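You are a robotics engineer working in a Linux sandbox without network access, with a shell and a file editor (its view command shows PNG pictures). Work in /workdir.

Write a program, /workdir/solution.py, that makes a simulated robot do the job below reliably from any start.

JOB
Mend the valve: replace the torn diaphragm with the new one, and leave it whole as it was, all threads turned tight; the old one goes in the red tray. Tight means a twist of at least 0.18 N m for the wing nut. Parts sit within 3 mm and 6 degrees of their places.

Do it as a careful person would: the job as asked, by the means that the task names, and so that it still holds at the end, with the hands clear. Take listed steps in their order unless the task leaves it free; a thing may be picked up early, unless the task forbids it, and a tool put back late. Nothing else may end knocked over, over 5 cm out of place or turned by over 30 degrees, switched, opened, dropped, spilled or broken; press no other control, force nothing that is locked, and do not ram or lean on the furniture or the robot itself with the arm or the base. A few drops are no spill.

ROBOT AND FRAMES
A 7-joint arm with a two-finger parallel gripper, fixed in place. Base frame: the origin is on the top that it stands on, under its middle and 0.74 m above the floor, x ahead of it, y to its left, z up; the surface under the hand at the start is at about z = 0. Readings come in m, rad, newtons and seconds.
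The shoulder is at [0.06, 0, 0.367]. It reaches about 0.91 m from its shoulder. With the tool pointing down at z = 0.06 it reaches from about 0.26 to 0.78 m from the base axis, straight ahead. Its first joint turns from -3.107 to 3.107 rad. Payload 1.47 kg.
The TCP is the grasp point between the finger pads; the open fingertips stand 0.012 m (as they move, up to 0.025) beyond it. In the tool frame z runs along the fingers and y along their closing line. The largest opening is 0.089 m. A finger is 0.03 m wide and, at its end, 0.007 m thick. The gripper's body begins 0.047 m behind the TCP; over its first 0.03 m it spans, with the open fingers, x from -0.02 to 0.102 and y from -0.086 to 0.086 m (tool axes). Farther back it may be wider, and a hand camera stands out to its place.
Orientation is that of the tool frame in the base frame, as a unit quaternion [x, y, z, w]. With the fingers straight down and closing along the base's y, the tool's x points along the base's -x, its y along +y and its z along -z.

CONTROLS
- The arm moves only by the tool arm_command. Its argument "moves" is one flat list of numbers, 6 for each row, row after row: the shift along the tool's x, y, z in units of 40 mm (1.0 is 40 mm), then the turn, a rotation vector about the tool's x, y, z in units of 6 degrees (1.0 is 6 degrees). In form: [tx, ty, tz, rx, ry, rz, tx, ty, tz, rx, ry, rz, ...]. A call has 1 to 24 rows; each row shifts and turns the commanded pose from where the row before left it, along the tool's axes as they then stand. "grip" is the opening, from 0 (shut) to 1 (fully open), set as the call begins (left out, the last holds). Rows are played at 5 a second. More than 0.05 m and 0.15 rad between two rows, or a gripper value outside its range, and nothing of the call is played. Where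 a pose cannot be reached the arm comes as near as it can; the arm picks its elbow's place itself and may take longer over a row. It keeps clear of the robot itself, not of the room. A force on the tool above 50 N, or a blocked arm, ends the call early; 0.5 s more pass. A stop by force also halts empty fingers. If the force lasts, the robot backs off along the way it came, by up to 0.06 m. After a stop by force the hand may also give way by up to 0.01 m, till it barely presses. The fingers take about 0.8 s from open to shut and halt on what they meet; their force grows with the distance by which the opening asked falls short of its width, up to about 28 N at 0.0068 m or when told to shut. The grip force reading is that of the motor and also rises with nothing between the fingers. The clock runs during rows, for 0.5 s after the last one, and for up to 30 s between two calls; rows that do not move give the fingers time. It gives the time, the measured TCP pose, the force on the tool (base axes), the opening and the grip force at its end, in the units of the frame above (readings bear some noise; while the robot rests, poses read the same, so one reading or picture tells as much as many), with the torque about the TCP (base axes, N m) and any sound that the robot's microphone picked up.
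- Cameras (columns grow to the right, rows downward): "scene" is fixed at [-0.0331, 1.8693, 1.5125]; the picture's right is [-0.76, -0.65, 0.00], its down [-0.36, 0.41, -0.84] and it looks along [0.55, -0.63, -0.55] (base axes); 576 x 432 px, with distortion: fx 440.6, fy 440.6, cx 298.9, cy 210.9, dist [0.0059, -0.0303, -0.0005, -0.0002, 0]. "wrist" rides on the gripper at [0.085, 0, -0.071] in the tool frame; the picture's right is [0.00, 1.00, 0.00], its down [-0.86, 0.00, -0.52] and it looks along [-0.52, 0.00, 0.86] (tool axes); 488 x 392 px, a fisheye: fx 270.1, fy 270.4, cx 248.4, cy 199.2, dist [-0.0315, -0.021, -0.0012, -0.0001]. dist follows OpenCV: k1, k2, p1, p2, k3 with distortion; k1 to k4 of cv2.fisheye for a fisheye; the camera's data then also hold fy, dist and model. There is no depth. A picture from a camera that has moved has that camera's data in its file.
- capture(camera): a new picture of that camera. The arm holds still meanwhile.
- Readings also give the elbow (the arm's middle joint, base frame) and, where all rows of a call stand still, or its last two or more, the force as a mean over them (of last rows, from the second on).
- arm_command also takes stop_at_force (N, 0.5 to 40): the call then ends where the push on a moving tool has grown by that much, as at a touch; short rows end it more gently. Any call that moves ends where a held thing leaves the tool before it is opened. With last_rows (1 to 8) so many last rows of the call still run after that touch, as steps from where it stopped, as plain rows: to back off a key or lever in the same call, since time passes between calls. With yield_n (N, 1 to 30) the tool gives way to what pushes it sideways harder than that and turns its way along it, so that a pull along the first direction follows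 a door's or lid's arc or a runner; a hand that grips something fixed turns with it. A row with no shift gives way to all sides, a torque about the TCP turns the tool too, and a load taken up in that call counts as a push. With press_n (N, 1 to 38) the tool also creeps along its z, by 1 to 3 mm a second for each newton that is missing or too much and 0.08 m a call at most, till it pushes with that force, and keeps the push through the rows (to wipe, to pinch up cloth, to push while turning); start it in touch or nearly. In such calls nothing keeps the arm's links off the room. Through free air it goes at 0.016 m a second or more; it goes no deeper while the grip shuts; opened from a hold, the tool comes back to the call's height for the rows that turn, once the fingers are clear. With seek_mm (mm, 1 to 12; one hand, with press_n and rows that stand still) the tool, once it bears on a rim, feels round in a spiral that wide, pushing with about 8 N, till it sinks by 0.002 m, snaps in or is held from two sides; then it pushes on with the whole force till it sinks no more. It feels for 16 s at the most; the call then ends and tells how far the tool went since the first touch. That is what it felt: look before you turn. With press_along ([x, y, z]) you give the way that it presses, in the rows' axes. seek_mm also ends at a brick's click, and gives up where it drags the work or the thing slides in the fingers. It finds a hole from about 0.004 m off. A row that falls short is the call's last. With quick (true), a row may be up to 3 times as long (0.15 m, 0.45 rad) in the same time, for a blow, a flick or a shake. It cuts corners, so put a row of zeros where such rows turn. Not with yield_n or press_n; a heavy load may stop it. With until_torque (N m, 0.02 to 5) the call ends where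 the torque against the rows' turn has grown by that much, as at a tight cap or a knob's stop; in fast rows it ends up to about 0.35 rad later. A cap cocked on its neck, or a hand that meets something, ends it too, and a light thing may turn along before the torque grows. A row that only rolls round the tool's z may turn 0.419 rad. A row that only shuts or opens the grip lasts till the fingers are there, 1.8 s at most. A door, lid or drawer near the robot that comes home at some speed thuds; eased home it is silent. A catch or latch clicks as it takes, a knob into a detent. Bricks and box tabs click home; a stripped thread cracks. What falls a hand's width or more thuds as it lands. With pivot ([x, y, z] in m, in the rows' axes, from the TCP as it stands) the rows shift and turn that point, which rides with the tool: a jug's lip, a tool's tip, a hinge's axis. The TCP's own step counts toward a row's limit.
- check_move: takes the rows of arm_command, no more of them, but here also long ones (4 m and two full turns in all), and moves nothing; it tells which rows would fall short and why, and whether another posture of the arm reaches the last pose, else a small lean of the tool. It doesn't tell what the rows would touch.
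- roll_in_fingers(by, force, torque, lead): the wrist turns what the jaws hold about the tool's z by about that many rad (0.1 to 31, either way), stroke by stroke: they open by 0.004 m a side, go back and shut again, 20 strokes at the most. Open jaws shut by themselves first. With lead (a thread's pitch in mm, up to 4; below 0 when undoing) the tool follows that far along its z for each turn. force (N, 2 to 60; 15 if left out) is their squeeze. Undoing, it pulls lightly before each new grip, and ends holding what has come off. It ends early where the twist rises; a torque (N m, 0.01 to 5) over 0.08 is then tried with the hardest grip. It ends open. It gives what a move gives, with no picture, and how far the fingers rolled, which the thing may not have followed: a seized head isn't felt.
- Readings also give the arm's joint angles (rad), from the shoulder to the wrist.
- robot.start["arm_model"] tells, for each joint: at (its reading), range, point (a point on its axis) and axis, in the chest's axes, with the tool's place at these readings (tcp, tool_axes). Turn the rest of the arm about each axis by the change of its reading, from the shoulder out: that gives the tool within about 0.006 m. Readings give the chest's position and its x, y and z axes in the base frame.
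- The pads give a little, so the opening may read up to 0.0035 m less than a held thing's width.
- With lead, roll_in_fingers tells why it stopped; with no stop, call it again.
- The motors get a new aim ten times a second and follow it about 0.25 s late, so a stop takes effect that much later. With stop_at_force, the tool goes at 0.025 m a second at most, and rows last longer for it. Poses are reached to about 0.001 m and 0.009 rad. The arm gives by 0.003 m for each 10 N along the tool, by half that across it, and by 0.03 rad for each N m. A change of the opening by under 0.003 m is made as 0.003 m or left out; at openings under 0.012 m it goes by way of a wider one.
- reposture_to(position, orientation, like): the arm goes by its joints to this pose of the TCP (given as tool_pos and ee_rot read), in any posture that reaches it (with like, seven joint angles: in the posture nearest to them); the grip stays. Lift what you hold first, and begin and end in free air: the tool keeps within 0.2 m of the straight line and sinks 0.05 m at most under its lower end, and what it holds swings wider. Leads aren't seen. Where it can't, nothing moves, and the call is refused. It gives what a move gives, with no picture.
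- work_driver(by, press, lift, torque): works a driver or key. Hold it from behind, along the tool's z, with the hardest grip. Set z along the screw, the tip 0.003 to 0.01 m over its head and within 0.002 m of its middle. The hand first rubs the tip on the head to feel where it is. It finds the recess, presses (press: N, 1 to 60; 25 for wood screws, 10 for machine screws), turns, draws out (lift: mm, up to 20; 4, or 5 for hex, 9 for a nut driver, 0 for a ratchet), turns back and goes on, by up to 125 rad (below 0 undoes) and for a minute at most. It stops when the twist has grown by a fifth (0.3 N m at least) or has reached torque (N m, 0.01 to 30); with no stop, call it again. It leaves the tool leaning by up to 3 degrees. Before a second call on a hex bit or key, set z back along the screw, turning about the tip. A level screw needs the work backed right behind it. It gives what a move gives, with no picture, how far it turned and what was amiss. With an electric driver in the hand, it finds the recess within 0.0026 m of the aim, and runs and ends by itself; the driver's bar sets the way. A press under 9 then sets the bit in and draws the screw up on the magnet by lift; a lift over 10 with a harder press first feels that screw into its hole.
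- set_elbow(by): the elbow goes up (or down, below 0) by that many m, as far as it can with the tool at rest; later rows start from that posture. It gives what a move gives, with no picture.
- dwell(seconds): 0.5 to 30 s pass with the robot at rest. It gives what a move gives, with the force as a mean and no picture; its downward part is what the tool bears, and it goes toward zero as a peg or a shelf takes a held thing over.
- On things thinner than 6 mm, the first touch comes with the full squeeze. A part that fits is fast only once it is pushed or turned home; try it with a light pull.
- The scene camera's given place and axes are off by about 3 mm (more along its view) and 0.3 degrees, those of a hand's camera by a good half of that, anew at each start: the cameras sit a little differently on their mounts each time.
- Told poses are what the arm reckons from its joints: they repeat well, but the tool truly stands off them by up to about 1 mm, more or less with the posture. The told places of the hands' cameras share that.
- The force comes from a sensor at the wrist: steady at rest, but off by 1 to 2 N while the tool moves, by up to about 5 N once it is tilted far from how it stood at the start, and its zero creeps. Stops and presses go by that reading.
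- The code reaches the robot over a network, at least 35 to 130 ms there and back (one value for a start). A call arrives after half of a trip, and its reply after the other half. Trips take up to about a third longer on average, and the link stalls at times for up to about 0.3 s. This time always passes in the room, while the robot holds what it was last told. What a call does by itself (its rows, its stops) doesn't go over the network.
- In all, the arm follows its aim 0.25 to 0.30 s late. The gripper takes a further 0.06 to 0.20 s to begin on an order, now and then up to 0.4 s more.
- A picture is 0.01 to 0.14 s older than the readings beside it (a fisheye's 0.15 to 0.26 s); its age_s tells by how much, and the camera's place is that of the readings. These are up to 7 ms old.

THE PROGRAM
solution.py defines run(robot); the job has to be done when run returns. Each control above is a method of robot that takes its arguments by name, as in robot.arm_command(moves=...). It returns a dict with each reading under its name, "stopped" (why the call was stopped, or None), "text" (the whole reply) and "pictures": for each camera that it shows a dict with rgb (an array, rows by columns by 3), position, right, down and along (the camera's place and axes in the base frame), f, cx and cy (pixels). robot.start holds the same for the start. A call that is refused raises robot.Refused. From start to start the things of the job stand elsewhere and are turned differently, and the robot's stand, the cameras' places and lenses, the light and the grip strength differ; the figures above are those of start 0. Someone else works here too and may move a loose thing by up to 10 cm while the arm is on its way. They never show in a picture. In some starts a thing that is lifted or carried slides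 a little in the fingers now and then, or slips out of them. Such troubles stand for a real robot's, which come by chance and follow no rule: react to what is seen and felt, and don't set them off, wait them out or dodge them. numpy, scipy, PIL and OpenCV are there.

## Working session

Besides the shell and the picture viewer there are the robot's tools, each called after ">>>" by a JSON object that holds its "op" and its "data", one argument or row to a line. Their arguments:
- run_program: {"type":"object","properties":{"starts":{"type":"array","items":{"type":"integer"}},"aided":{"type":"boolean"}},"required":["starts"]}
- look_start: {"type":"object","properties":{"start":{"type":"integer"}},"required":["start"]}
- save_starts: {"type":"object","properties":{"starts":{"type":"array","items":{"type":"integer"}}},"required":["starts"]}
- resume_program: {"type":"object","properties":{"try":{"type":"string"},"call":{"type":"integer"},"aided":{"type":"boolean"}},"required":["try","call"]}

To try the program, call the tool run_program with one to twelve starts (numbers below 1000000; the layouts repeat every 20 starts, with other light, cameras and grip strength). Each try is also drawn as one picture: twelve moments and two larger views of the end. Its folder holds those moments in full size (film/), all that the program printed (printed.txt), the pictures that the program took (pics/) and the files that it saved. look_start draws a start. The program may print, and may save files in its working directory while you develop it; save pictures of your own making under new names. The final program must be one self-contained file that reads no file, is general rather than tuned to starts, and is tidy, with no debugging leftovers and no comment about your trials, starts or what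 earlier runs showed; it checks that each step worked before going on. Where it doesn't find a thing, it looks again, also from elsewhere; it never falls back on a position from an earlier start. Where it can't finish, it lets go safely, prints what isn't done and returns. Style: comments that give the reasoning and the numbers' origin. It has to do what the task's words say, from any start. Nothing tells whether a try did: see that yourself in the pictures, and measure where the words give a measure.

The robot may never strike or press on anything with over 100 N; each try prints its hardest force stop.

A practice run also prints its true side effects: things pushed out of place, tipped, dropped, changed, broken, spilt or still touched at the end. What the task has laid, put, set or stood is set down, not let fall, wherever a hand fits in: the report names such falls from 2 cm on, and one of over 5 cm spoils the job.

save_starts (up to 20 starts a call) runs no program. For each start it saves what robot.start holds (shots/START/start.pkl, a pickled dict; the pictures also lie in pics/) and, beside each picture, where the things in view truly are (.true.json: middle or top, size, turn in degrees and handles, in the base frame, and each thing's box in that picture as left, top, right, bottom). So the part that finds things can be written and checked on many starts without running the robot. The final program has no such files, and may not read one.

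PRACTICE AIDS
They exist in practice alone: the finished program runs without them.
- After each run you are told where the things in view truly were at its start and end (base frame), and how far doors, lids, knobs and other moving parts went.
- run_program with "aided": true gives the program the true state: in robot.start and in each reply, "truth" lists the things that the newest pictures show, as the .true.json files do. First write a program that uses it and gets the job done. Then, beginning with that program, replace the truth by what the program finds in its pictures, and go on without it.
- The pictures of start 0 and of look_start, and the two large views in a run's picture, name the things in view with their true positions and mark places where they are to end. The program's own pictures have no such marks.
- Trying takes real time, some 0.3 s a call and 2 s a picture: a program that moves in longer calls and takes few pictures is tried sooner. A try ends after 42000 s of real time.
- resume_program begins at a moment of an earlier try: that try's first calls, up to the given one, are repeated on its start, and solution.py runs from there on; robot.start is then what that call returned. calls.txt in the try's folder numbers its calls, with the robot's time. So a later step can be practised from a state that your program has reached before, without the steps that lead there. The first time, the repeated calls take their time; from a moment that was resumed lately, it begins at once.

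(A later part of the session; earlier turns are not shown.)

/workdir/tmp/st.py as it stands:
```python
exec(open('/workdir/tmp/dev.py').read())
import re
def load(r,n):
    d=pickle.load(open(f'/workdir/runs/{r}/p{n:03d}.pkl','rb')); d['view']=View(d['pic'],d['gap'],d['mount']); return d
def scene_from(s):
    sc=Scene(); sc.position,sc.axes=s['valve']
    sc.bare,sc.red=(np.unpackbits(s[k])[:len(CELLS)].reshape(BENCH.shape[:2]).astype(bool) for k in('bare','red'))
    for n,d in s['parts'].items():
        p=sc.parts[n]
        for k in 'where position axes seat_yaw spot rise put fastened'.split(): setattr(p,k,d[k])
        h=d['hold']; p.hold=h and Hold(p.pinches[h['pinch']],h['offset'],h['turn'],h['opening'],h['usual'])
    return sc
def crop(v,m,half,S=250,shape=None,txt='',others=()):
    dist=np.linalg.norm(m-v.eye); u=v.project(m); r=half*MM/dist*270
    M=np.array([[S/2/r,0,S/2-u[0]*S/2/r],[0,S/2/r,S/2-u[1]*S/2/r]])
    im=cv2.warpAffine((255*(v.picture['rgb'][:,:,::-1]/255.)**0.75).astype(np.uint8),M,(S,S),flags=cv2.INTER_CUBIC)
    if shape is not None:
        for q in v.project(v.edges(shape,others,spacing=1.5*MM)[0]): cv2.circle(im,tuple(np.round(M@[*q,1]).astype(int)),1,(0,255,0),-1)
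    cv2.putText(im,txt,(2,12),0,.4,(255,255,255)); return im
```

```bash
cd /workdir && cat src/g_handling.py
```

```text
# --------------------------------------------------------------------------
# Looking and handling
# --------------------------------------------------------------------------

SURVEY_SPOTS = [(0.47, -0.08), (0.47, 0.10), (0.40, -0.20), (0.58, -0.08), (0.38, 0.05), (0.56, -0.24)]
SURVEY_HEIGHT = 0.34
# From this far back the camera sees a part well, and the fingertips are clear of the tallest one.
HOVER = 42 * MM
# Parts are carried low, so that one that slips has no long fall, but this far above what is under them.
CLEARANCE = 14 * MM
# The thinnest thing that the fingers can hold is a nut's wing, at 2.5 mm.
EMPTY = 1.2 * MM


class Missing(Trouble):
    """A thing that a thorough search did not find."""


def backed_off(pose, distance=HOVER):
    position, axes = pose
    return position - distance * axes[:, 2], axes


class Handler:
    """Finds, takes, carries and sets down parts."""

    def __init__(self, robot):
        self.arm, self.scene = Arm(robot), Scene()
        self.idle_force, self.idle_twist = self.arm.force, self.arm.twist

    @property
    def held(self):
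        return next(iter(self.scene.having('hand')), None)

    @property
    def headroom(self):
        """A part that slides down the fingers must not come to hang into what is under it."""
        return max(CLEARANCE, self.held.height - self.held.tips + 3 * MM) if self.held else CLEARANCE

    # ---- moving

    def check_hold(self):
        """Follow the held part with the hand, and make sure that it is still held as it was."""
        arm, part = self.arm, self.held
        if not part:
            return
        part.position, part.axes = part.hold.part_pose(arm.position, arm.axes)
        if 'left the tool' in str(arm.now['stopped']):
            arm.rest(4)
        if arm.gap < EMPTY:
            part.where = 'lost'
            raise Trouble(f'the {part.name} has slipped out of the fingers')
        if not part.hold.usual or part.hold.pinch.matches(arm.gap):
            return
        # If a part slips while it rides on the bonnet's tube, the fingers shut on the tube. They
        # may have lifted it since, so they go down till it bears before they open.
        if any(other.pinches[0].matches(arm.gap) and level_distance(arm.position, other.position) < 10 * MM
               for other in self.scene.having('valve')):
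            part.where = 'lost'
            arm.resync()
            self.feel_towards(at_height(arm.aim, part.seat[2] + TIP))
            arm.rest(4, part.hold.opening)
            raise Trouble(f'the {part.name} has slipped out of the fingers')
        raise Trouble(f'the {part.name} has shifted in the fingers')

    def has_slid(self, view, part):
        """Whether the held part shows 3 mm or more down the fingers. Chance makes a difference of up to 4 edge points."""
        slides, others = np.arange(-2 * MM, part.height - part.tips, MM), self.scene.all_but(part)
        merit = np.array([(confirmed([view], placed(part.shape, np.eye(3), slide * view.tool_axes[:, 2]), others,
                                     0.5 * MM) - 0.3).sum() for slide in slides])
        return merit.max() > merit[slides < 2.5 * MM].max() + 8

    def go(self, position, axes=None, via=(), **options):
        """A move through free air."""
        for route in (via, ()):
            stopped = self.arm.move(position, axes, route, **options)
            self.check_hold()
            if stopped:
                break
            if np.linalg.norm(self.arm.position - position) < 3 * MM:
                return
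        raise Trouble(f'a move fell short ({stopped or "out of reach"})')

    def feel_towards(self, position, force=3.0, step=1.5 * MM):
        """Go on till something is touched; returns whether it was. The stop comes 0.25 s late,
        so at 1.5 mm a row the push grows by about 6 N more."""
        stopped = self.arm.move(position, step=step, free=False, stop_at_force=force)
        self.check_hold()
        return bool(stopped)

    def safe_levels(self, poses, opening=None):
        """For each tool pose, the lowest height at which the hand and what it holds clear everything."""
        part, skyline = self.held, self.scene.skyline(self.held)
        points = [hand_points(round(gap, 3)) for gap in (self.arm.gap, opening or self.arm.gap)]
        points = np.vstack(points + ([part.hold.offset + part.skin @ part.hold.turn.T] if part else []))
        return np.array([(on_map(skyline, position + points @ axes.T) - points @ axes[2]).max() + self.headroom
                         for position, axes in poses])

    def route(self, position, axes, step, opening=None):
        """Poses on the way to there: up, round the robot as low as the things on the bench allow, and down."""
        start, start_axes = self.arm.aim, self.arm.aim_axes
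        if level_distance(start, position) < 4 * MM and angle_between(axes, start_axes) < 6 * DEG:
            return []
        line = poses_between(start, start_axes, position, axes, 0.9 * step, 0.13)
        reaches = np.linspace(reach_of(start), reach_of(position), len(line))
        bearings = np.linspace(bearing(start), bearing(position), len(line))
        arc = [(np.array([SHOULDER_X + r * np.cos(b), r * np.sin(b), point[2]]), turn)
               for r, b, (point, turn) in zip(reaches, bearings, line)]
        # The arm lags and cuts corners, so each pose is also as high as its neighbours must be.
        levels = np.pad(self.safe_levels(arc, opening), 1, mode='edge')
        floors = [min(start[2], position[2]) if self.held else point[2] for point, _ in arc]
        floors[0], floors[-1] = start[2], position[2]
        return [(at_height(point, max(floors[k], *levels[k:k + 3])), turn) for k, (point, turn) in enumerate(arc)]

    def travel(self, position, axes, opening=None):
        """Pictures are up to 0.26 s old, so the move ends with a row of rest."""
        step = 20 * MM if self.held else 35 * MM
        self.go(position, axes, self.route(position, axes, step, opening), step=step, opening=opening, after=1)

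    def can_reach(self, pose, opening=None):
        """Whether the arm gets to that pose by way of the one that lies back along the fingers."""
        way = self.route(*backed_off(pose), 60 * MM, opening)
        return self.arm.reaches(*way[::len(way) // 6 + 1], backed_off(pose), pose)

    def straighten(self):
        """Leans can leave the elbow off to one side or the wrist flipped, which costs reach and roll; undo that."""
        arm, joints = self.arm, self.arm.now['joint angles']
        if self.held or (abs(joints[2]) < 0.6 and abs(joints[4]) < 1.2 and arm.axes[2, 2] < -np.cos(25 * DEG)):
            return
        heading = bearing(arm.aim)
        position = about_z(heading)[:, 0] * np.clip(reach_of(arm.aim), 0.35, 0.5) + [SHOULDER_X, 0, SURVEY_HEIGHT]
        # From such a posture these moves may fall short. It is enough to be high up, as the joints do the rest.
        for pose in ((at_height(arm.aim, SURVEY_HEIGHT), arm.aim_axes), (position, pointing_down(heading))):
            arm.move(*pose, step=35 * MM)
            arm.resync()
            if arm.position[2] < 0.2:
                raise Trouble('the hand does not come up')
        arm.reposture(position, pointing_down(heading))

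    # ---- looking

    def look(self):
        view, part = self.arm.look(), self.held
        if part:
            part.position, part.axes = part.hold.part_pose(view.tool, view.tool_axes)
        return view

    def look_down_on(self, point, height, roll=0.0):
        """A picture with that point near its middle. The camera looks back at 31 degrees."""
        ahead = min(0.6 * (height + 0.071) - 0.085, 0.04)
        position = at_height(point + about_z(bearing(point) + roll)[:, 0] * ahead, height)
        position += about_z(bearing(position))[:, 0] * (np.clip(reach_of(position), 0.28, 0.62) - reach_of(position))
        axes, opening = pointing_down(bearing(position) + roll), None if self.held else FULL_OPENING
        position[2] = max(height, self.safe_levels([(position, axes)], opening)[0])
        self.travel(position, axes, opening)
        return self.look()

    def survey(self):
        """Find the valve, calibrate the camera on it, find the red tray and the spare, and share out the bare bench."""
        arm, scene = self.arm, self.scene
        self.go(at_height(arm.aim, max(arm.aim[2], SURVEY_HEIGHT)), opening=FULL_OPENING)
        arm.reposture(at_height(SURVEY_SPOTS[0], SURVEY_HEIGHT), pointing_down(0))
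        views, spare = [], scene.parts['new diaphragm']
        for spot in SURVEY_SPOTS:
            self.go(at_height(spot, SURVEY_HEIGHT), pointing_down(0), after=1)
            view = self.look()
            views.append(view)
            if scene.position is None:
                scene.search_valve(view, blobs(view, 'yellow', 114 * MM)[:3])
            scene.red = bench_map(views, 'red', 12 * MM)
            if len(views) > 1 and scene.position is not None and clearance(scene.red).max() > 30 * MM:
                break
        if scene.position is None:
            raise Missing('the valve is not to be seen')
        self.calibrate()
        for view in views:
            view.remount(arm.mount)
        scene.bare = clearance(bench_map(views, 'wood')) > 0
        if not any(scene.search_part([view], spare, blobs(view, 'blue', 15 * MM)[:12], spare.rests[:1]) for view in views):
            spare.position = (scene.position + [SHOULDER_X, 0, 0]) / 2
            self.find_part(spare)
        for part in sorted(scene.having('valve'), key=lambda part: -part.radius):
            if part.name != 'torn diaphragm':
                part.spot = next(iter(scene.free_spots(part)), None)

    def calibrate(self):
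        """Views from four sides show how the camera sits; two from farther back pin its roll."""
        arm, scene = self.arm, self.scene
        for _ in range(3):
            views, middle = [], scene.position
            for roll, back, height in ((-90, 60, 200), (-135, 10, 160), (-45, 10, 160), (45, 10, 160),
                                       (135, 10, 160), (90, 60, 200)):
                yaw = bearing(middle) + roll * DEG
                self.go(at_height(middle - back * MM * about_z(yaw)[:, 0], height * MM), pointing_down(yaw), after=2)
                views.append(self.look())
            if scene.calibrate(views, arm.mount):
                for nut in scene.having('valve'):
                    if nut.is_nut:
                        scene.turn_on_seat(nut, yaw_of(scene.read_turn(views, nut)))
                return
            arm.mount[:] = 0
            self.find_valve()
        raise Missing('the views of the valve do not agree')

    def find_valve(self):
        """Look for the valve anew, as it may have been moved by up to 0.1 m."""
        middle = self.scene.position
        self.go(at_height(self.arm.aim, max(self.arm.aim[2], 0.22)))
        for roll in (0, 90, -90):
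            if self.scene.search_valve(self.look_down_on(middle, 0.22, roll * DEG), tiles_round(middle, 0.1)):
                return
        raise Missing('the valve is not to be seen')

    def hover_at_valve(self, pose_of, opening=None):
        """Go to a pose that depends on the valve's, and see the valve from there."""
        for _ in range(4):
            position, axes = pose_of()
            self.travel(position, axes, opening)
            view = self.look()
            if not self.scene.track_valve(view):
                self.find_valve()
            elif level_distance(pose_of()[0], position) < 4 * MM:
                return view
        raise Trouble('the valve does not stay in sight')

    def find_part(self, part):
        """Look for a part from three sides, first round its last place and then in widening rings:
        a round part that falls can roll a long way. Patches of its paint are looked at first."""
        scene, last, visited = self.scene, at_height(part.position, 0), []
        stations = [last + radius * about_z(angle)[:, 0] for radius, count in ((0, 1), (0.16, 6), (0.32, 12))
                    for angle in np.arange(count) * 2 * np.pi / count]
        while stations:
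            station = stations.pop(0)
            if visited and (station[0] < 0.1 or reach_of(station) > 0.72 or not -0.42 < station[1] < 0.36
                            or min(level_distance(station, place) for place in visited) < 70 * MM):
                continue
            visited.append(station)
            self.straighten()
            views = [self.look_down_on(station, 0.19, roll * DEG) for roll in (100, 0, -100)]
            patches = [at_height(patch, 0) for view in views
                       for patch in (blobs(view, part.paint, 12 * MM)[:3] if part.paint else [])]
            near = [patch for patch in patches if level_distance(patch, station) < 0.13]
            if scene.search_part(views, part, near) or scene.search_part(views, part, tiles_round(station, 0.11)):
                return
            if len(visited) < 6:
                stations = patches + stations
        part.missed_at = []
        raise Missing(f'the {part.name} is not to be seen')

    # ---- taking

    def approach(self, part, hold):
        """Feel the way in along the fingers till they are round the part."""
        arm = self.arm
        position, axes = hold.tool_pose(part.position, part.axes)
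        self.go(position + axes[:, 2] * ((arm.aim - position) @ axes[:, 2]), axes)
        if not self.feel_towards(position, 4.0, 2.5 * MM):
            return arm.settle(position, axes, 0.5 * MM)
        # A touch just short of the goal is the fingertips on what the part lies on.
        if np.linalg.norm(arm.position - position) > 2.5 * MM:
            raise Trouble(f'something is in the way to the {part.name}')
        self.go(arm.aim + 0.8 * MM * UP)

    def close_on(self, part, hold):
        """Shut the fingers, again if a jolt has halted them; they centre the part between them."""
        arm = self.arm
        self.idle_force, self.idle_twist = arm.force, arm.twist
        arm.rest(5, 0.0)
        if arm.now['stopped']:
            arm.rest(5, 0.0)
        if not hold.pinch.matches(arm.gap):
            if arm.gap < EMPTY:
                part.missed_at.append(part.position)
            arm.rest(4, hold.opening)
            raise Trouble(f'the {part.name} is not between the fingers')
        hold.offset[::2] = ((part.position - arm.position) @ arm.axes)[::2]
        part.hold = hold

    def lift(self, part):
        """Draw a gripped part straight back. The valve is loose and weighs only 14.5 N,
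        so a part that sticks in it would take it along."""
        arm, was = self.arm, part.where
        seat = self.scene.seat_of(part)[0]
        engaged = seat[2] + part.entry - part.position[2] if level_distance(part.position, seat) < 10 * MM else 0.0
        start = arm.aim, arm.aim_axes
        part.where, part.put, part.fastened = 'hand', None, False
        arm.move(*backed_off(start, 6 * MM), step=MM, free=False, after=2)
        self.check_hold()
        stuck = arm.force[2] - self.idle_force[2] < -7
        if stuck or self.feel_towards(backed_off(start, max(engaged + 5 * MM, 12 * MM))[0], 7.0, 4 * MM):
            arm.move(*start, step=2 * MM, free=False, stop_at_force=20)
            self.check_hold()
            arm.rest(4, part.hold.opening)
            part.where = 'valve' if was == 'valve' else 'lost'
            raise Trouble(f'the {part.name} sticks')

    def shift_clear(self, part):
        """Push a part into the open with the shut fingertips, or draw it there by a light press on its top."""
        arm, part.where, part.failed_grips = self.arm, 'lost', []
        way = next((way for way in ways_to_shift(self.scene, part)[:40] if self.can_reach(way[:2])), None)
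        if way is None:
            return
        position, axes, shift, pushes = way
        self.travel(*backed_off((position, axes)), 0.0)
        if pushes:
            self.feel_towards(position, 4.0, 2.5 * MM)
            self.feel_towards(arm.aim + shift, 4.0, 3 * MM)
        elif self.feel_towards(position + 6 * MM * UP, 4.0, 3 * MM) or not self.feel_towards(position - 8 * MM * UP, 2.0):
            part.missed_at.append(part.position)
        else:
            arm.move(arm.aim + shift, step=3 * MM, free=False, press_n=5, press_along=(-axes[2]).tolist())
        part.position = part.position + at_height(arm.position - position, 0)
        arm.resync()
        self.feel_towards(backed_off((arm.aim + 5 * MM * UP, axes))[0], 10.0, 5 * MM)

    def pick_up(self, part):
        """Take a loose part. Someone may move it as the hand comes, so it is looked at up to the last moment."""
        arm, scene = self.arm, self.scene
        hold = next((hold for hold in islice(ways_to_take(scene, part), 60)
                     if self.can_reach(hold.tool_pose(part.position, part.axes), hold.opening)), None)
        if hold is None or len(part.failed_grips) > 2:
            self.shift_clear(part)
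            raise Trouble(f'the {part.name} lay out of the fingers\' reach')
        place, axes = part.position, hold.tool_pose(part.position, part.axes)[1]
        part.failed_grips.append((place, axes))
        self.travel(*backed_off(hold.tool_pose(part.position, part.axes)), hold.opening)
        view = self.look()
        seen = scene.track_part(view, part) or (
            not hold.usual and agreement([view], part.shape, scene.all_but(part)) > PART_GLIMPSED)
        if not seen or np.linalg.norm(part.position - place) > 6 * MM:
            part.where = 'lost'
            part.missed_at.append(place)
            part.failed_grips.pop()
            raise Trouble(f'the {part.name} is not where it was')
        part.where, place = 'lost', part.position
        self.approach(part, hold)
        # The fingers hide too much of a part that lies on its side; there their gap has to tell.
        if hold.usual and not (scene.track_part(self.look(), part) and np.linalg.norm(part.position - place) < 3 * MM):
            raise Trouble(f'the {part.name} has moved')
        self.close_on(part, hold)
        self.lift(part)
        part.failed_grips, part.missed_at = [], []

    # ---- putting down

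    def let_go(self, part):
        """Ease off the push, open and draw back. The arm gives 0.3 mm a newton."""
        arm = self.arm
        arm.move(arm.aim + np.clip(arm.now['force'][2] - 1.0, 0, 8) * GIVE * UP, free=False)
        self.check_hold()
        part.where = 'lost'
        arm.rest(4, part.hold.opening)
        self.go(*backed_off((arm.position, arm.aim_axes)), step=15 * MM, after=1)

    def set_down(self, part, spots, place):
        """Stand the held part on one of the spots, and see it stand there."""
        scene = self.scene
        way = next((way for way in islice(ways_to_put(scene, part, spots), 60) if self.can_reach(way[1:])), None)
        if way is None:
            raise Trouble(f'the hand has no room to set the {part.name} down')
        spot, position, axes = way
        self.travel(position + (self.headroom if part.hold.usual else 25 * MM) * UP, axes)
        # Squeezed rubber judders against a hard floor, so a diaphragm is let go a hair above it.
        if part.hold.pinch.is_soft:
            self.feel_towards(position + 1.5 * MM * UP)
        elif not self.feel_towards(position - 8 * MM * UP):
            raise Trouble(f'nothing is under the {part.name}')
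        self.let_go(part)
        part.put = place
        if place == 'bench':
            part.spot = spot
        # One that was let go with a tilt has toppled, and has to be searched for.
        if abs(part.axes[2, 2]) > np.cos(8 * DEG):
            part.lay(part.position, part.axes)
            part.position, part.axes = at_height(part.position, spot[2]), about_z(yaw_of(part.axes))
            if not scene.track_part(self.look(), part):
                part.where = 'lost'

    def discard(self, part):
        scene = self.scene
        middle = scene.red_tray if scene.red.any() else scene.position
        for roll in (0, 50, -50):
            spots = scene.tray_spots(self.look_down_on(middle, 0.16 + abs(roll) * 2 * MM, roll * DEG))
            if spots:
                return self.set_down(part, spots, 'tray')
        raise Trouble('the red tray is not to be seen')
```

```bash
cd /workdir && cat src/h_job.py; cat tmp/hooks.py; cat tmp/x_slip.py
```

```text
# --------------------------------------------------------------------------
# The repair
# --------------------------------------------------------------------------

# The fingers close on a nut's hub, and turn this far before its wings bear on them.
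WING_LAG = 18 * DEG
# 0.18 N m is asked for. The margin is three times the scatter of a mean of three readings;
# much more would turn the loose valve on the bench.
TIGHT = 0.25


class Repair(Handler):
    """Takes the valve apart and puts it together again."""

    def __init__(self, robot):
        super().__init__(robot)
        self.unsettled, self.inside_known = False, True
        self.axis = None

    def heading_at(self, part):
        """The hand's yaw over a part's seat: the coil, nuts and bracket set it, and the round
        parts are taken from the side, where both studs are in view."""
        scene = self.scene
        along = yaw_of(scene.seat_of(part)[1]) if part.period else yaw_of(scene.axes) + np.pi / 2
        return bearing(scene.position) + wrap(along - bearing(scene.position), np.pi)

    def look_at_seat(self, part):
        """Bring the open hand over a part on the valve; returns the picture from there."""
        def above():
            return backed_off(usual_hold(part, self.heading_at(part)).tool_pose(part.position, part.axes))
        return self.hover_at_valve(above, usual_hold(part, 0.0).opening)

    def grip_on_valve(self, part):
        self.look_at_seat(part)
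        hold = usual_hold(part, self.heading_at(part))
        self.axis = hold.tool_pose(part.position, part.axes)[0]
        part.failed_grips.append((part.position, self.arm.aim_axes))
        # After two vain tries it is not as it is thought to be. A nut can't have left its stud.
        if len(part.failed_grips) > 2 and not part.is_nut:
            part.where, part.failed_grips = 'lost', []
            raise Trouble(f'the {part.name} is not in its seat')
        self.approach(part, hold)
        self.close_on(part, hold)
        part.failed_grips, part.missed_at = [], []

    def take_from_valve(self, part):
        self.grip_on_valve(part)
        if part.is_nut:
            self.unscrew(part)
        self.lift(part)

    # ---- wing nuts

    def turn_nut(self, nut, roll, **options):
        """With the hub held, roll the hand to there and follow the thread; returns whether it was stopped."""
        arm = self.arm
        before = roll_of(self.axis, arm.aim_axes)
        climb = max((roll - before) / (2 * np.pi) * PITCH, -max(nut.rise, 0.0))
        stopped = arm.move(self.axis + climb * UP, pointing_down(bearing(self.axis) + roll), free=False, **options)
        nut.rise += (roll_of(self.axis, arm.axes) - before) / (2 * np.pi) * PITCH
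        self.axis[2] += climb
        self.scene.turn_on_seat(nut, yaw_of(arm.axes) - np.sign(roll - before) * WING_LAG)
        return bool(stopped)

    def regrip(self, nut, back):
        """Open, roll half a turn back round the nut and take its hub again."""
        arm = self.arm
        # A grip beside the stud's axis shows as a side force; the arm gives 0.15 mm a newton across.
        self.axis[:2] += np.clip((arm.force - self.idle_force)[:2] * 0.06 * MM, -0.5 * MM, 0.5 * MM)
        self.axis[2] = nut.seat[2] + max(nut.rise, 0.0) + nut.tips + TIP
        axes = about_z(back * np.pi) @ arm.aim_axes
        arm.rest(1, nut.hold.opening)
        if arm.move(arm.aim, axes, turn=0.4, after=1):
            raise Trouble(f'the fingers caught on the {nut.name}')
        arm.settle(self.axis, axes, 0.6 * MM)
        self.close_on(nut, nut.hold)

    def unscrew(self, nut):
        """Half turns anticlockwise, till a light pull lifts the nut."""
        arm = self.arm
        for _ in range(20):
            if self.turn_nut(nut, 90 * DEG):
                raise Trouble(f'the {nut.name} does not turn')
            if nut.rise > nut.proud - 0.3 * MM:
                start = arm.position[2]
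                for _ in range(8):
                    arm.move(arm.aim + MM * UP, free=False, after=3)
                    if arm.force[2] - self.idle_force[2] < -2.5:
                        break
                    if arm.position[2] - start > 3 * MM:
                        nut.hold, nut.rise = usual_hold(nut, yaw_of(arm.axes)), nut.proud
                        return
                arm.move(self.axis, free=False)
            self.regrip(nut, -1)
        raise Trouble(f'the {nut.name} does not come off')

    def tighten(self, nut):
        """Turn by 5 degrees, or about 0.04 N m, at a time till the nut is tight; False if the wrist runs out
        of roll first. The twist is read right after each step, as it relaxes at rest."""
        arm, twists = self.arm, [0.0] * 3
        while np.mean(twists[-3:]) < TIGHT:
            roll = roll_of(self.axis, arm.aim_axes) - 5 * DEG
            if roll < -155 * DEG:
                return False
            if self.turn_nut(nut, roll):
                raise Trouble(f'the hand was stopped at the {nut.name}')
            twists.append(arm.twist - self.idle_twist)
        return True

    def screw_on(self, nut):
        """Half turns clockwise till the nut seats, then tighten it."""
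        arm = self.arm
        for _ in range(18):
            seated = self.turn_nut(nut, -90 * DEG, until_torque=0.1) or arm.twist - self.idle_twist > 0.1
            if seated and self.tighten(nut):
                break
            self.regrip(nut, 1)
        else:
            nut.rise = nut.proud
            self.take_off_again(nut, 'does not run down')
        if nut.rise > 1.2 * MM:
            self.take_off_again(nut, 'binds before it is down')
        nut.rise, nut.fastened = 0.0, True
        arm.rest(4, nut.hold.opening)
        self.go(arm.position + HOVER * UP)

    # ---- the cap

    def press_home(self, cap):
        """Push the cap on with the shut fingertips, harder each time, till it is heard to snap."""
        arm = self.arm
        for force in (18, 28, 38):
            if 'snap' in arm.sounds:
                break
            self.look_at_seat(cap)
            top = cap.position + (cap.height + TIP) * UP
            self.go(top + 8 * MM * UP, opening=0.0, after=4)
            if not self.feel_towards(top - 3 * MM * UP):
                cap.where = 'lost'
                raise Trouble('the cap is not under the fingertips')
            arm.press(force, 12)
            self.go(top + 20 * MM * UP)
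        if 'snap' not in arm.sounds:
            self.grip_on_valve(cap)
            self.take_off_again(cap, 'does not snap home')
        cap.fastened = True

    def take_off_again(self, part, complaint):
        if part.is_nut:
            self.unscrew(part)
        self.lift(part)
        raise Trouble(f'the {part.name} {complaint}')

    # ---- fitting

    def seat_pose(self, part):
        """The tool pose that puts the held part in its seat; a nut's leaves the wrist half a turn to go."""
        position, axes = self.scene.seat_of(part)
        position[2] = part.seat[2] + part.proud
        if part.is_nut or not part.period:
            yaw = bearing(position) + 90 * DEG if part.is_nut else self.heading_at(part)
            axes = pointing_down(yaw) @ part.hold.turn
        return part.hold.tool_pose(position, axes)

    def insert(self, part):
        """Lower the held part into its seat. Where it catches on a rim, it stands 3 mm or more too high:
        a push lets the chamfers work, and if that fails the hand feels round for the way in."""
        arm = self.arm

        def above():
            position, axes = self.seat_pose(part)
            return at_height(position, self.safe_levels([(position, axes)])[0]), axes
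        view = self.hover_at_valve(above)
        # Its depth can be felt only in a known hold. A third slide in a row would more likely be a trick of the light.
        if part.slides < 2 and self.has_slid(view, part):
            part.slides += 1
            raise Trouble(f'the {part.name} has slid in the fingers')
        position, axes = self.seat_pose(part)
        entrance = position + (part.entry - part.proud + 7 * MM) * UP
        self.go(at_height(position, arm.aim[2]), axes)
        if self.feel_towards(entrance, 4.0, 4 * MM):
            raise Trouble(f'something is in the way of the {part.name}')
        arm.settle(entrance, axes, 0.3 * MM)
        for _ in range(3):
            if not self.feel_towards(position - 4 * MM * UP):
                raise Trouble(f'the {part.name} meets no seat')
            for options in ({}, {'seek_mm': 3}):
                if arm.position[2] - position[2] > (1.8 if options else 0.8) * MM:
                    arm.press(6, **options)
                    self.check_hold()
            if arm.position[2] - position[2] <= 1.8 * MM:
                return
        raise Trouble(f'the {part.name} does not go into its place')

    def fit(self, part):
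        arm, scene = self.arm, self.scene
        arm.sounds = ''
        self.insert(part)
        if part.is_nut:
            part.where, part.rise, self.axis = 'valve', part.proud, arm.position
            return self.screw_on(part)
        self.let_go(part)
        part.where = part.put = 'valve'
        scene.set_valve(scene.position, scene.axes)
        self.check_seat(part)

    def check_seat(self, part):
        """See that a part sits in its seat. Nothing but the hand has set the coil's turn, so that is measured."""
        scene = self.scene
        view = self.look_at_seat(part)
        if not scene.shows_seated(view, part):
            part.where = 'lost'
        elif part.name == 'coil':
            # The terminals have to face the camera: from the side they blend with the plate's lettering.
            roll = np.clip(roll_of(part.position, part.axes), -150 * DEG, 150 * DEG)
            self.travel(self.arm.aim, pointing_down(bearing(part.position) + roll))
            axes = scene.read_turn([view, self.look()], part)
            if not scene.in_seat(part, part.position, axes):
                part.lay(part.position, axes)

    # ---- the order of work

    def arrived(self, part, goal):
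        if goal == 'valve':
            return part.where == 'valve' and (part.fastened or not part.proud)
        if goal == 'tray':
            return part.where == 'loose' and part.put == 'tray' and self.scene.in_red_tray(part)
        return (part.where == 'loose' and part.upright and part.spot is not None
                and level_distance(part.position, part.spot) < 20 * MM)

    def locate(self, part):
        scene = self.scene
        try:
            self.find_part(part)
        except Missing:
            # A part that was felt to go home, and shows nowhere else, is there but hard to see.
            if part.put != 'valve':
                raise
            part.lay(*scene.seat_of(part))
        if not part.is_nut and scene.in_seat(part, part.position, part.axes):
            part.where = 'valve'
            scene.set_valve(scene.position, scene.axes)

    def check_inside(self):
        """A mishap over the open valve may have upset what was already in there."""
        for part in self.scene.having('valve'):
            self.check_seat(part)
        self.inside_known = True

    def advance(self, part, goal):
        """One step towards having the part on the bench, in the red tray or on the valve.
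        A part that can't be taken in the usual hold is first stood on a free spot."""
        self.straighten()
        if part.where == 'lost':
            return self.locate(part)
        if goal == 'valve' and not (self.inside_known or self.held or self.scene.parts['bonnet'].where == 'valve'):
            return self.check_inside()
        if part.where == goal == 'valve':
            if not part.is_nut:
                return self.press_home(part)
            self.grip_on_valve(part)
            return self.screw_on(part)
        if part.where == 'valve':
            self.take_from_valve(part)
        elif part.where == 'loose':
            self.pick_up(part)
        if goal == 'bench' or not part.hold.usual:
            self.set_down(part, self.scene.free_spots(part), 'bench')
        elif goal == 'tray':
            self.discard(part)
        else:
            self.fit(part)

    def get_clear(self):
        """After a step that failed, bring the hand into free air. A hold that has failed is not trusted again."""
        arm, part = self.arm, self.held
        arm.resync()
        if part:
            part.hold.usual = False
        else:
            arm.rest(4, max(arm.gap, 36 * MM))
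        self.feel_towards(backed_off((arm.aim, arm.aim_axes), 20 * MM)[0], 10.0, 5 * MM)
        level = self.safe_levels([(arm.aim, arm.aim_axes)])[0] if part else 0.17
        self.feel_towards(at_height(arm.aim, max(arm.aim[2], level)), 10.0, 5 * MM)
        self.unsettled = False

    def work_through(self, steps):
        """Work on the first of the steps (part, goal) that isn't done, till all are. A part that is off the valve
        but can't be got where it should go is left for later, as the rest may make room."""
        effort, left = Counter(), set()
        while pending := [(part, goal) for part, goal in steps if part not in left and not self.arrived(part, goal)]:
            part, goal = pending[0]
            effort[part] += 1
            try:
                if self.unsettled:
                    self.get_clear()
                self.advance(part, goal)
            except Trouble as trouble:
                print(f'Setback: {trouble}.')
                self.unsettled, self.inside_known = True, False
                effort[part] += 10 * isinstance(trouble, Missing)
            if effort[part] > 30 and not self.arrived(part, goal):
                if goal == 'valve' or part.where in ('valve', 'hand'):
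                    raise Trouble(f'the {part.name} cannot be brought to the {goal}')
                left.add(part)

    def mend(self):
        """The leaflet's order, backwards and then forwards."""
        *outer, torn, spare = self.scene.parts.values()
        self.survey()
        self.work_through([(part, 'bench') for part in outer] + [(torn, 'tray')])
        # The spare has only been seen from afar.
        spare.where = 'lost'
        self.work_through([(part, 'valve') for part in [spare, *outer[::-1]]])
        if torn.where == 'loose' and not self.scene.track_part(self.look_down_on(torn.position, 0.12), torn):
            torn.where = 'lost'
        self.work_through([(torn, 'tray')])

    def withdraw(self):
        """Put down what is still held, and take the open hand up and away from the work."""
        arm, part = self.arm, self.held
        if self.unsettled or part:
            self.get_clear()
        if part:
            try:
                self.set_down(part, self.scene.free_spots(part), 'bench')
            except Trouble:
                if self.held:
                    self.feel_towards(at_height(arm.aim, 0.0), 4.0, 3 * MM)
                    self.let_go(part)
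        self.go(at_height(arm.aim, max(arm.aim[2], 0.2)))
        self.go(at_height(arm.aim, SURVEY_HEIGHT), opening=FULL_OPENING)

    def unfinished(self):
        *outer, torn, spare = self.scene.parts.values()
        notes = [] if self.arrived(torn, 'tray') else ['the torn diaphragm has not been laid in the red tray']
        if torn.where == 'valve':
            outer = [part for part in outer if part.where != 'valve' or part.rise]
        return notes + [f'the {part.name} is not {"fastened" if part.where == "valve" else "in its place"}'
                        for part in [spare, *outer[::-1]] if not self.arrived(part, 'valve')]


def run(robot):
    repair = Repair(robot)
    for stage in (repair.mend, repair.withdraw):
        try:
            stage()
        except Trouble as trouble:
            print(f'Stopped: {trouble}.')
    notes = repair.unfinished()
    print('Not done: ' + '; '.join(notes) + '.' if notes else 'The valve is mended.')


# ---- dev hooks
import pickle, builtins, traceback, time as _time, functools
_f=open('log.txt','w')
np.set_printoptions(precision=1,suppress=True,linewidth=250)
_D=[0]; _N=[0,0]; _H=[None]
def log(*a): builtins.print(' '*_D[0]+' '.join(str(x) for x in a),file=_f,flush=True)
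def print(*a): builtins.print(*a); log('PRINT',*a)
def _state(h):
    sc=h.scene
    return dict(valve=(sc.position,sc.axes),mount=h.arm.mount.copy(),
        parts={n:dict(where=p.where,position=p.position,axes=p.axes,hold=None if p.hold is None else dict(offset=p.hold.offset,turn=p.hold.turn,opening=p.hold.opening,usual=p.hold.usual,pinch=p.pinches.index(p.hold.pinch)),
                      seat_yaw=p.seat_yaw,spot=p.spot,rise=p.rise,put=p.put,fastened=p.fastened) for n,p in sc.parts.items()},
        bare=np.packbits(sc.bare),red=np.packbits(sc.red),aim=(h.arm.aim.copy(),h.arm.aim_axes.copy()),idle=(h.idle_force,h.idle_twist),call=_N[1])
_call=Arm.call
def _cl(self,control,**a):
    _N[1]+=1
    r=_call(self,control,**a)
    st=r.get('stopped')
    if r.get('heard') or (st and 'as much as was asked' not in st): log('! c%d'%_N[1],r.get('time_s'),st,r.get('heard') or '')
    if control=='check_move' and 'every row is in reach' not in r['text']: log('  unreachable:',r['text'][:160].replace('\n',' '))
    return r
Arm.call=_cl
_look=Arm.look
def _lk(self):
    v=_look(self); _N[0]+=1
    pickle.dump(dict(pic=v.picture,gap=v.gap,truth=self.now.get('truth'),where=[f.name for f in traceback.extract_stack()[-9:-1]],**_state(_H[0])),open('p%03d.pkl'%_N[0],'wb'))
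    return v
Arm.look=_lk
_init=Handler.__init__
def _in(self,robot): _init(self,robot); _H[0]=self
Handler.__init__=_in
_TN={'cap':'coil cap','coil':'solenoid coil','bracket':'clamp bracket','bonnet':'valve bonnet'}
def _truth(part):
    nm=_TN.get(part.name,'wing nut' if 'nut' in part.name else part.name)
    ts=[t for t in _H[0].arm.now.get('truth') or [] if nm in t['name']]
    if not ts or part.position is None: return ''
    c=part.position+part.axes@[0.005*(part.name=='coil'),0,part.height/2]
    t=min(ts,key=lambda t:np.linalg.norm(np.array(t['centre'])-c))
    return 'TRUE-est %s tilt %s/%.0f yaw %.0f'%((np.array(t['centre'])-c)*1000,t['tilt'],np.degrees(np.arccos(np.clip(part.axes[2,2],-1,1))),np.degrees(wrap(t['yaw']*DEG-yaw_of(part.axes)-np.pi/2*(part.name=='coil'))))
def _now():
    a=_H[0].arm; l=a.now
    return 'p %s yaw %.0f lean %.0f F %s Mz %.2f gap %.1f'%(a.position*1000,np.degrees(yaw_of(a.axes)),np.degrees(np.arcsin(a.axes[2,0])),np.array(l['force']),l['moment'][2],l['finger_gap']*1000)
def _trace(cls,name,deep=True,extra=None):
    fn=getattr(cls,name)
    @functools.wraps(fn)
    def w(self,*a,**k):
        part=next((x for x in a if isinstance(x,Part)),None); t0=_time.process_time()
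        head='%s(%s)'%(name,', '.join([part.name+':'+part.where]*1+[x for x in a if isinstance(x,str)]) if part else '')
        if deep: log('%.0fs c%d >'%(_H[0].arm.now['time_s'],_N[1]),head); _D[0]+=1
        try: r=fn(self,*a,**k)
        except Trouble as e:
            _D[0]-=deep; log('c%d X'%_N[1],head,e,'|',_now(),'q',np.array(_H[0].arm.now['joint angles'])); raise
        _D[0]-=deep; cpu=_time.process_time()-t0
        if not deep: log('c%d p%d'%(_N[1],_N[0]),head,'->',r if isinstance(r,(bool,np.bool_)) else '',extra(self,part,a) if extra else _now(),'cpu %.1f'%cpu if cpu>3 else '')
        return r
    setattr(cls,name,w)
def _pp(self,part,a): return 'at %s tilt %.0f %s'%(part.position*1000,np.degrees(np.arccos(np.clip(part.axes[2,2],-1,1))),_truth(part)) if part.position is not None else ''
for n in 'survey find_valve find_part pick_up set_down discard straighten'.split()[:-1]: _trace(Handler,n)
for n in 'take_from_valve fit screw_on press_home get_clear withdraw'.split(): _trace(Repair,n)
for n in 'approach close_on lift let_go shift_clear'.split(): _trace(Handler,n,False)
for n in 'insert unscrew tighten'.split(): _trace(Repair,n,False)
_trace(Repair,'turn_nut',False,lambda s,p,a:'rise %.2f '%(p.rise*1000)+_now())
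_trace(Repair,'check_seat',False,lambda s,p,a:p.where+' '+_truth(p))
_trace(Arm,'press',False); _trace(Arm,'reposture',False)
_trace(Scene,'search_part',False,_pp)
_adv=Repair.advance
def _ad(self,part,goal):
    pickle.dump(_state(self),open('s%04d.pkl'%_N[1],'wb')); return _adv(self,part,goal)
Repair.advance=_ad
_tv=Scene.track_valve
def _tv2(self,view):
    p,y=self.position,yaw_of(self.axes); ok=_tv(self,view)
    log('valve p%d'%_N[0],ok,(self.position-p)[:2]*1000,'%.2f'%np.degrees(wrap(yaw_of(self.axes)-y)),'agree %.2f'%agreement([view],placed(VALVE_BODY,self.axes,self.position),self.solids('valve','loose','hand')))
    return ok
Scene.track_valve=_tv2
_tp=Scene.track_part
def _tp2(self,view,part):
    p,y=part.position,yaw_of(part.axes); ok=_tp(self,view,part)
    log('part p%d'%_N[0],part.name,ok,(part.position-p)[:2]*1000,'%.1f'%np.degrees(wrap(yaw_of(part.axes)-y)),'agree %.2f'%agreement([view],part.shape,self.all_but(part)),_truth(part))
    return ok
Scene.track_part=_tp2
_ap=Handler.approach
def _ap2(self,part,hold):
    if not hold.usual: log('hold pinch',part.pinches.index(hold.pinch),'offset',hold.offset*1000,'opening %.0f'%(hold.opening*1000),'righting %.0f'%np.degrees(righting_lean(part,hold.turn)))
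    return _ap(self,part,hold)
Handler.approach=_ap2
def _restore(job,s):
    sc=job.scene; sc.position,sc.axes=s['valve']; job.arm.mount[:]=s['mount']; job.arm.aim,job.arm.aim_axes=s['aim']; job.idle_force,job.idle_twist=s['idle']
    sc.bare,sc.red=(np.unpackbits(s[k])[:len(CELLS)].reshape(BENCH.shape[:2]).astype(bool) for k in('bare','red'))
    for n,d in s['parts'].items():
        p=sc.parts[n]
        for k in 'where position axes seat_yaw spot rise put fastened'.split(): setattr(p,k,d[k])
        h=d['hold']; p.hold=h and Hold(p.pinches[h['pinch']],h['offset'],h['turn'],h['opening'],h['usual'])
_run=run
def run(robot):
    t0=_time.process_time()
    try: _run(robot); log('END cpu %.0f'%(_time.process_time()-t0))
    except Exception: log(traceback.format_exc()); builtins.print('FAILED',traceback.format_exc()[-600:])

# ---- experiment: deliberate drops in mid-carry, to exercise the recovery
_travel=Handler.travel; _dropped=Counter(); _rng=[None]; _P=0.5
def _tr(self,position,axes,opening=None):
    part=self.held; arm=self.arm
    if _rng[0] is None: _rng[0]=np.random.default_rng(int(abs(self.scene.position[0])*1e6))
    names=[f.name for f in traceback.extract_stack()]
    phase='on' if 'insert' in names else 'off'
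    if part and part.hold.usual and not _dropped[part.name,phase] and not (phase=='off' and part.name=='new diaphragm'):
        _dropped[part.name,phase]+=1
        if _rng[0].random()<_P:
            way=self.route(position,axes,20*MM)+[(position,axes)]
            k=int(_rng[0].random()**1.3*len(way)); k=len(way)-1-k if phase=='on' else k
            if k>1: arm.move(*way[k-1],way[:k-1],step=20*MM)
            self.check_hold()
            arm.move(*way[k],step=20*MM,opening=part.hold.pinch.width+8*MM,after=2); arm.rest(6,0.0)
            log('DROP',part.name,phase,'%d/%d'%(k,len(way)),'at',(arm.position-self.scene.position)@self.scene.axes*1000)
            self.check_hold()
    return _travel(self,position,axes,opening)
Handler.travel=_tr
# give up sooner on a part, to save time
_fp=Handler.find_part; _fn=Counter()
def _f2(self,part):
    _fn[part.name]+=1
    if _fn[part.name]>9: raise Missing('dev: too many searches')
    return _fp(self,part)
Handler.find_part=_f2
```

```bash
cd /workdir && ls runs | tail -30; cat tmp/sum2.py; cat tmp/ed.py; cat tmp/show.py; python3 tmp/sum2.py 029_start44 | cut -c1-200 | head -120
```

```text
024_start2
024_start4
024_start7
025_start14
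026_start14
027_start23
027_start25
027_start26
027_start28
027_start29
027_start30
027_start31
027_start32
027_start33
027_start35
027_start36
027_start39
028_start41
028_start42
028_start43
028_start44
028_start47
028_start49
028_start54
028_start57
029_start41
029_start44
029_start54
029_start57
030_start54
import sys,glob,re
# sum2.py run [regex on part]: compact recovery trace
r=sys.argv[1]; pat=sys.argv[2] if len(sys.argv)>2 else ''
last=None
for l in open('/workdir/runs/%s/log.txt'%r):
    s=l.strip()
    if re.search(r'search_part.*False|dev: too|slipped out|grew',s): continue
    if not (s.startswith(('DROP','hold pinch','unreach','! c')) or re.search(r'search_part|shift_clear| X (approach|close_on|lift|pick_up|set_down|find_part|insert|take_from|get_clear|drag|withdraw)|^part p\d+ .*False',s)): continue
    if s.startswith('! c') and re.search('None (pop|snap)|it sank|left the tool',s): continue
    s=re.sub(r'\s+',' ',s); s=s.replace(' wing nut','N').replace('search_part','S').replace('TRUE-est','err').replace('the commanded pose is now the measured one','')
    s=re.sub(r' F \[.*?\] Mz \S+','',s); s=re.sub(r'(-?\d+)\.\d?(?=[ \]])',r'\1',s)
    key=re.sub(r'c\d+ X \w+\(.*?\)','',s)
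    if key==last: continue
    last=key
    if s.startswith('unreach'): s=s[:0] if not pat=='u' else s[:140]
    if s: print(s[:200])
def sub(f,a,b):
    p='/workdir/src/'+f+'.py'; s=open(p).read()
    assert s.count(a)==1,(f,s.count(a),a[:60])
    open(p,'w').write(s.replace(a,b))
exec(open('/workdir/tmp/st.py').read())
# show.py run part half n1 n2 ...   (part 'valve' = centre of the valve at z=.06)
r,name,half=sys.argv[1],sys.argv[2],float(sys.argv[3]); ims=[]
for n in map(int,sys.argv[4:]):
    d=load(r,n); sc=scene_from(d)
    if name=='valve': m=sc.position+[0,0,.06]; shape=None
    elif name[0] in '0123456789': m=np.array(eval(name))*MM; shape=None
    else: P=[p for k,p in sc.parts.items() if name.strip('-') in k][0]; m=P.middle; shape=None if name[-1]=='-' else P.shape
    ims.append(crop(d['view'],m,half,320,shape,'p%d'%n))
tile(ims,min(4,len(ims)),'/workdir/tmp/a.png')
c18 p8 S(new diaphragm:lost) -> True at [271 -35 -3] tilt 0 err [4 1 7] tilt 0/0 yaw -168
DROP firstN off 4/17 at [ 73 -60 75]
c132 p16 S(firstN:lost) -> True at [438 -30 14 ] tilt 0 err [-1 1 1 ] tilt 0/0 yaw 180 cpu 94.1
hold pinch 0 offset [-12 -0 26] opening 32 righting -0
DROP bonnet off 7/12 at [ -29 -109 120]
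c265 p26 S(bonnet:lost) -> True at [535 41 26] tilt 107 err [-0 1 0] tilt 107/107 yaw 119 cpu 38.5
hold pinch 0 offset [-45 0 32] opening 35 righting 79
c291 p30 S(bonnet:lost) -> True at [577 -2 0 ] tilt 0 err [-1 0 0] tilt 0/0 yaw -32 cpu 33.9
DROP torn diaphragm off 10/18 at [ 22 146 89]
c326 p36 S(torn diaphragm:lost) -> True at [ 338 -258 11] tilt 110 err [-0 1 1] tilt 112/110 yaw -139 cpu 41.2
hold pinch 0 offset [-22 -0 19] opening 35 righting 100
c331 X approach(torn diaphragm:lost) something is in the way to the torn diaphragm | p [ 338 -287 58] yaw -90 lean -10 gap 35 q [-0 0 -0 2 0 0 0]
c343 p40 S(torn diaphragm:lost) -> True at [ 338 -258 12] tilt 110 err [-0 1 0] tilt 112/110 yaw -139 cpu 46.0
hold pinch 0 offset [-22 -0 19] opening 35 righting 100
c348 X approach(torn diaphragm:lost) something is in the way to the torn diaphragm | p [ 337 -286 55] yaw -89 lean -9 gap 34 q [-0 0 -0 2 0 0 0]
c358 p44 S(torn diaphragm:lost) -> True at [ 338 -258 12 ] tilt 110 err [-0 1 1 ] tilt 112/110 yaw -138 cpu 44.8
hold pinch 0 offset [-22 0 19] opening 35 righting 100
c363 X approach(torn diaphragm:lost) something is in the way to the torn diaphragm | p [ 338 -287 54] yaw -89 lean -10 gap 35 q [-0 0 0 2 0 0 0]
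c373 p48 S(torn diaphragm:lost) -> True at [ 337 -258 11] tilt 110 err [-0 1 1] tilt 112/110 yaw -139 cpu 42.6
c379 p48 shift_clear(torn diaphragm:loose) -> p [ 340 -265 73 ] yaw -44 lean 0 gap 0 cpu 5.9
c379 X pick_up(torn diaphragm:loose) the torn diaphragm lay out of the fingers' reach | p [ 340 -265 73 ] yaw -44 lean 0 gap 0 q [-0 0 0 2 -0 0 0]
c388 p51 S(torn diaphragm:lost) -> True at [ 322 -273 11] tilt 110 err [0 1 1] tilt 110/110 yaw -107 cpu 44.5
hold pinch 0 offset [-22 0 19] opening 35 righting 100
c393 X approach(torn diaphragm:lost) something is in the way to the torn diaphragm | p [ 300 -287 52] yaw -146 lean -10 gap 34 q [-1 0 0 2 0 0 1]
c403 p55 S(torn diaphragm:lost) -> True at [ 322 -272 11] tilt 110 err [0 1 1] tilt 110/110 yaw -122 cpu 43.5
hold pinch 0 offset [-22 0 19] opening 35 righting 100
c408 X approach(torn diaphragm:lost) something is in the way to the torn diaphragm | p [ 300 -288 52] yaw -143 lean -10 gap 35 q [-1 0 0 2 0 0 1 ]
c418 p59 S(torn diaphragm:lost) -> True at [ 322 -272 11] tilt 110 err [0 1 1] tilt 110/110 yaw -122 cpu 44.2
hold pinch 0 offset [23 -0 15] opening 35 righting -110
c424 X approach(torn diaphragm:lost) something is in the way to the torn diaphragm | p [ 305 -286 50] yaw 38 lean 0 gap 34 q [-0 0 -0 2 0 0 -1]
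c433 p63 S(torn diaphragm:lost) -> True at [ 322 -272 11] tilt 110 err [0 1 1] tilt 110/110 yaw -122 cpu 43.8
c440 p63 shift_clear(torn diaphragm:loose) -> p [ 324 -259 72] yaw -32 lean -0 gap 0 cpu 6.3
c440 X pick_up(torn diaphragm:loose) the torn diaphragm lay out of the fingers' reach | p [ 324 -259 72] yaw -32 lean -0 gap 0 q [-0 0 -0 2 0 0 -0]
c449 p66 S(torn diaphragm:lost) -> True at [ 317 -277 11] tilt 110 err [0 1 1] tilt 112/110 yaw -138 cpu 45.3
hold pinch 0 offset [-23 0 15] opening 35 righting 110
c454 X approach(torn diaphragm:lost) something is in the way to the torn diaphragm | p [ 305 -296 50] yaw -121 lean -0 gap 34 q [-0 0 -0 2 0 0 1 ]
c470 p70 S(new diaphragm:lost) -> True at [276 -35 4 ] tilt 0 err [-0 1 0] tilt 0/0 yaw -168 cpu 10.2
hold pinch 0 offset [ 1 -0 31] opening 35 righting -10
! c494 1411 stopped in row 5: the force on the tool passed its limit at 50 N (the readings are from after the stop); 
DROP new diaphragm on 18/20 at [ 0 -0 95]
c509 p77 S(new diaphragm:lost) -> True at [ 458 -110 48 ] tilt 0 err [ 5 -0 2] tilt 27/0 yaw 110 cpu 38.4
part p79 new diaphragm False [0 0] 0 agree 0.35 err [0 0 2] tilt 27/0 yaw 110
c515 X pick_up(new diaphragm:loose) the new diaphragm has moved | p [ 463 -111 80] yaw -15 lean -0 gap 36 q [-0 0 0 2 -0 0 0]
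c524 p82 S(new diaphragm:lost) -> True at [ 468 -113 50] tilt 26 err [-0 1 0] tilt 27/26 yaw 16 cpu 36.1
hold pinch 0 offset [13 0 30] opening 35 righting -26
DROP secondN on 16/19 at [-43 -15 131]
c657 p105 S(secondN:lost) -> True at [ 503 -124 74] tilt 0 err [-0 1 0] tilt 0/0 yaw 179 cpu 121.9
part p109 firstN False [0 0] 0 agree 0.00 err [ 28 -53 0 ] tilt 0/0 yaw -174
c748 X pick_up(firstN:loose) the firstN is not where it was | p [416 166 69] yaw 26 lean -0 gap 36 q [ 0 0 0 2 -0 0 0]
c757 p112 S(firstN:lost) -> True at [447 113 0 ] tilt 0 err [-1 0 0 ] tilt 0/0 yaw 179 cpu 56.5
DROP firstN on 14/15 at [ 42 0 129]
c778 p117 S(firstN:lost) -> True at [437 -94 84] tilt 121 err [-0 1 -0] tilt 121/121 yaw 179 cpu 148.0
hold pinch 1 offset [ 0 -0 16] opening 48 righting 121
c802 p121 S(firstN:lost) -> True at [418 169 9] tilt 121 err [-0 0 -0] tilt 121/121 yaw -179 cpu 64.5
hold pinch 1 offset [-20 -0 16] opening 48 righting 121
c826 p125 S(firstN:lost) -> True at [409 165 4] tilt 84 err [-1 0 0] tilt 90/84 yaw 180 cpu 61.2
c831 p125 shift_clear(firstN:loose) -> p [402 183 72] yaw 40 lean -0 gap 0 cpu 7.4
c831 X pick_up(firstN:loose) the firstN lay out of the fingers' reach | p [402 183 72] yaw 40 lean -0 gap 0 q [ 0 0 0 2 -0 0 -0]
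c840 p128 S(firstN:lost) -> True at [378 182 5] tilt 90 err [-1 0 0] tilt 90/90 yaw -179 cpu 51.7
hold pinch 1 offset [-16 -0 21] opening 48 righting 90
c850 X close_on(firstN:lost) the firstN is not between the fingers | p [386 199 31] yaw 59 lean -0 gap 48 q [ 0 0 0 2 -0 0 -0]
c860 p132 S(firstN:lost) -> True at [388 174 9] tilt 121 err [-1 0 -0] tilt 121/121 yaw -177 cpu 51.0
hold pinch 1 offset [-20 0 16] opening 48 righting 121
c883 p136 S(firstN:lost) -> True at [409 165 4] tilt 85 err [-2 0 0] tilt 90/85 yaw 179 cpu 61.6
c888 p136 shift_clear(firstN:loose) -> p [403 183 72] yaw 40 lean -0 gap 0 cpu 7.5
c888 X pick_up(firstN:loose) the firstN lay out of the fingers' reach | p [403 183 72] yaw 40 lean -0 gap 0 q [ 0 0 0 2 -0 0 -0]
c897 p139 S(firstN:lost) -> True at [378 182 5] tilt 90 err [-1 0 0] tilt 90/90 yaw -179 cpu 52.4
hold pinch 1 offset [-16 -0 21] opening 48 righting 90
c904 X close_on(firstN:lost) the firstN is not between the fingers | p [385 200 29] yaw 55 lean 0 gap 47 q [ 0 0 0 2 -0 0 -0]
```

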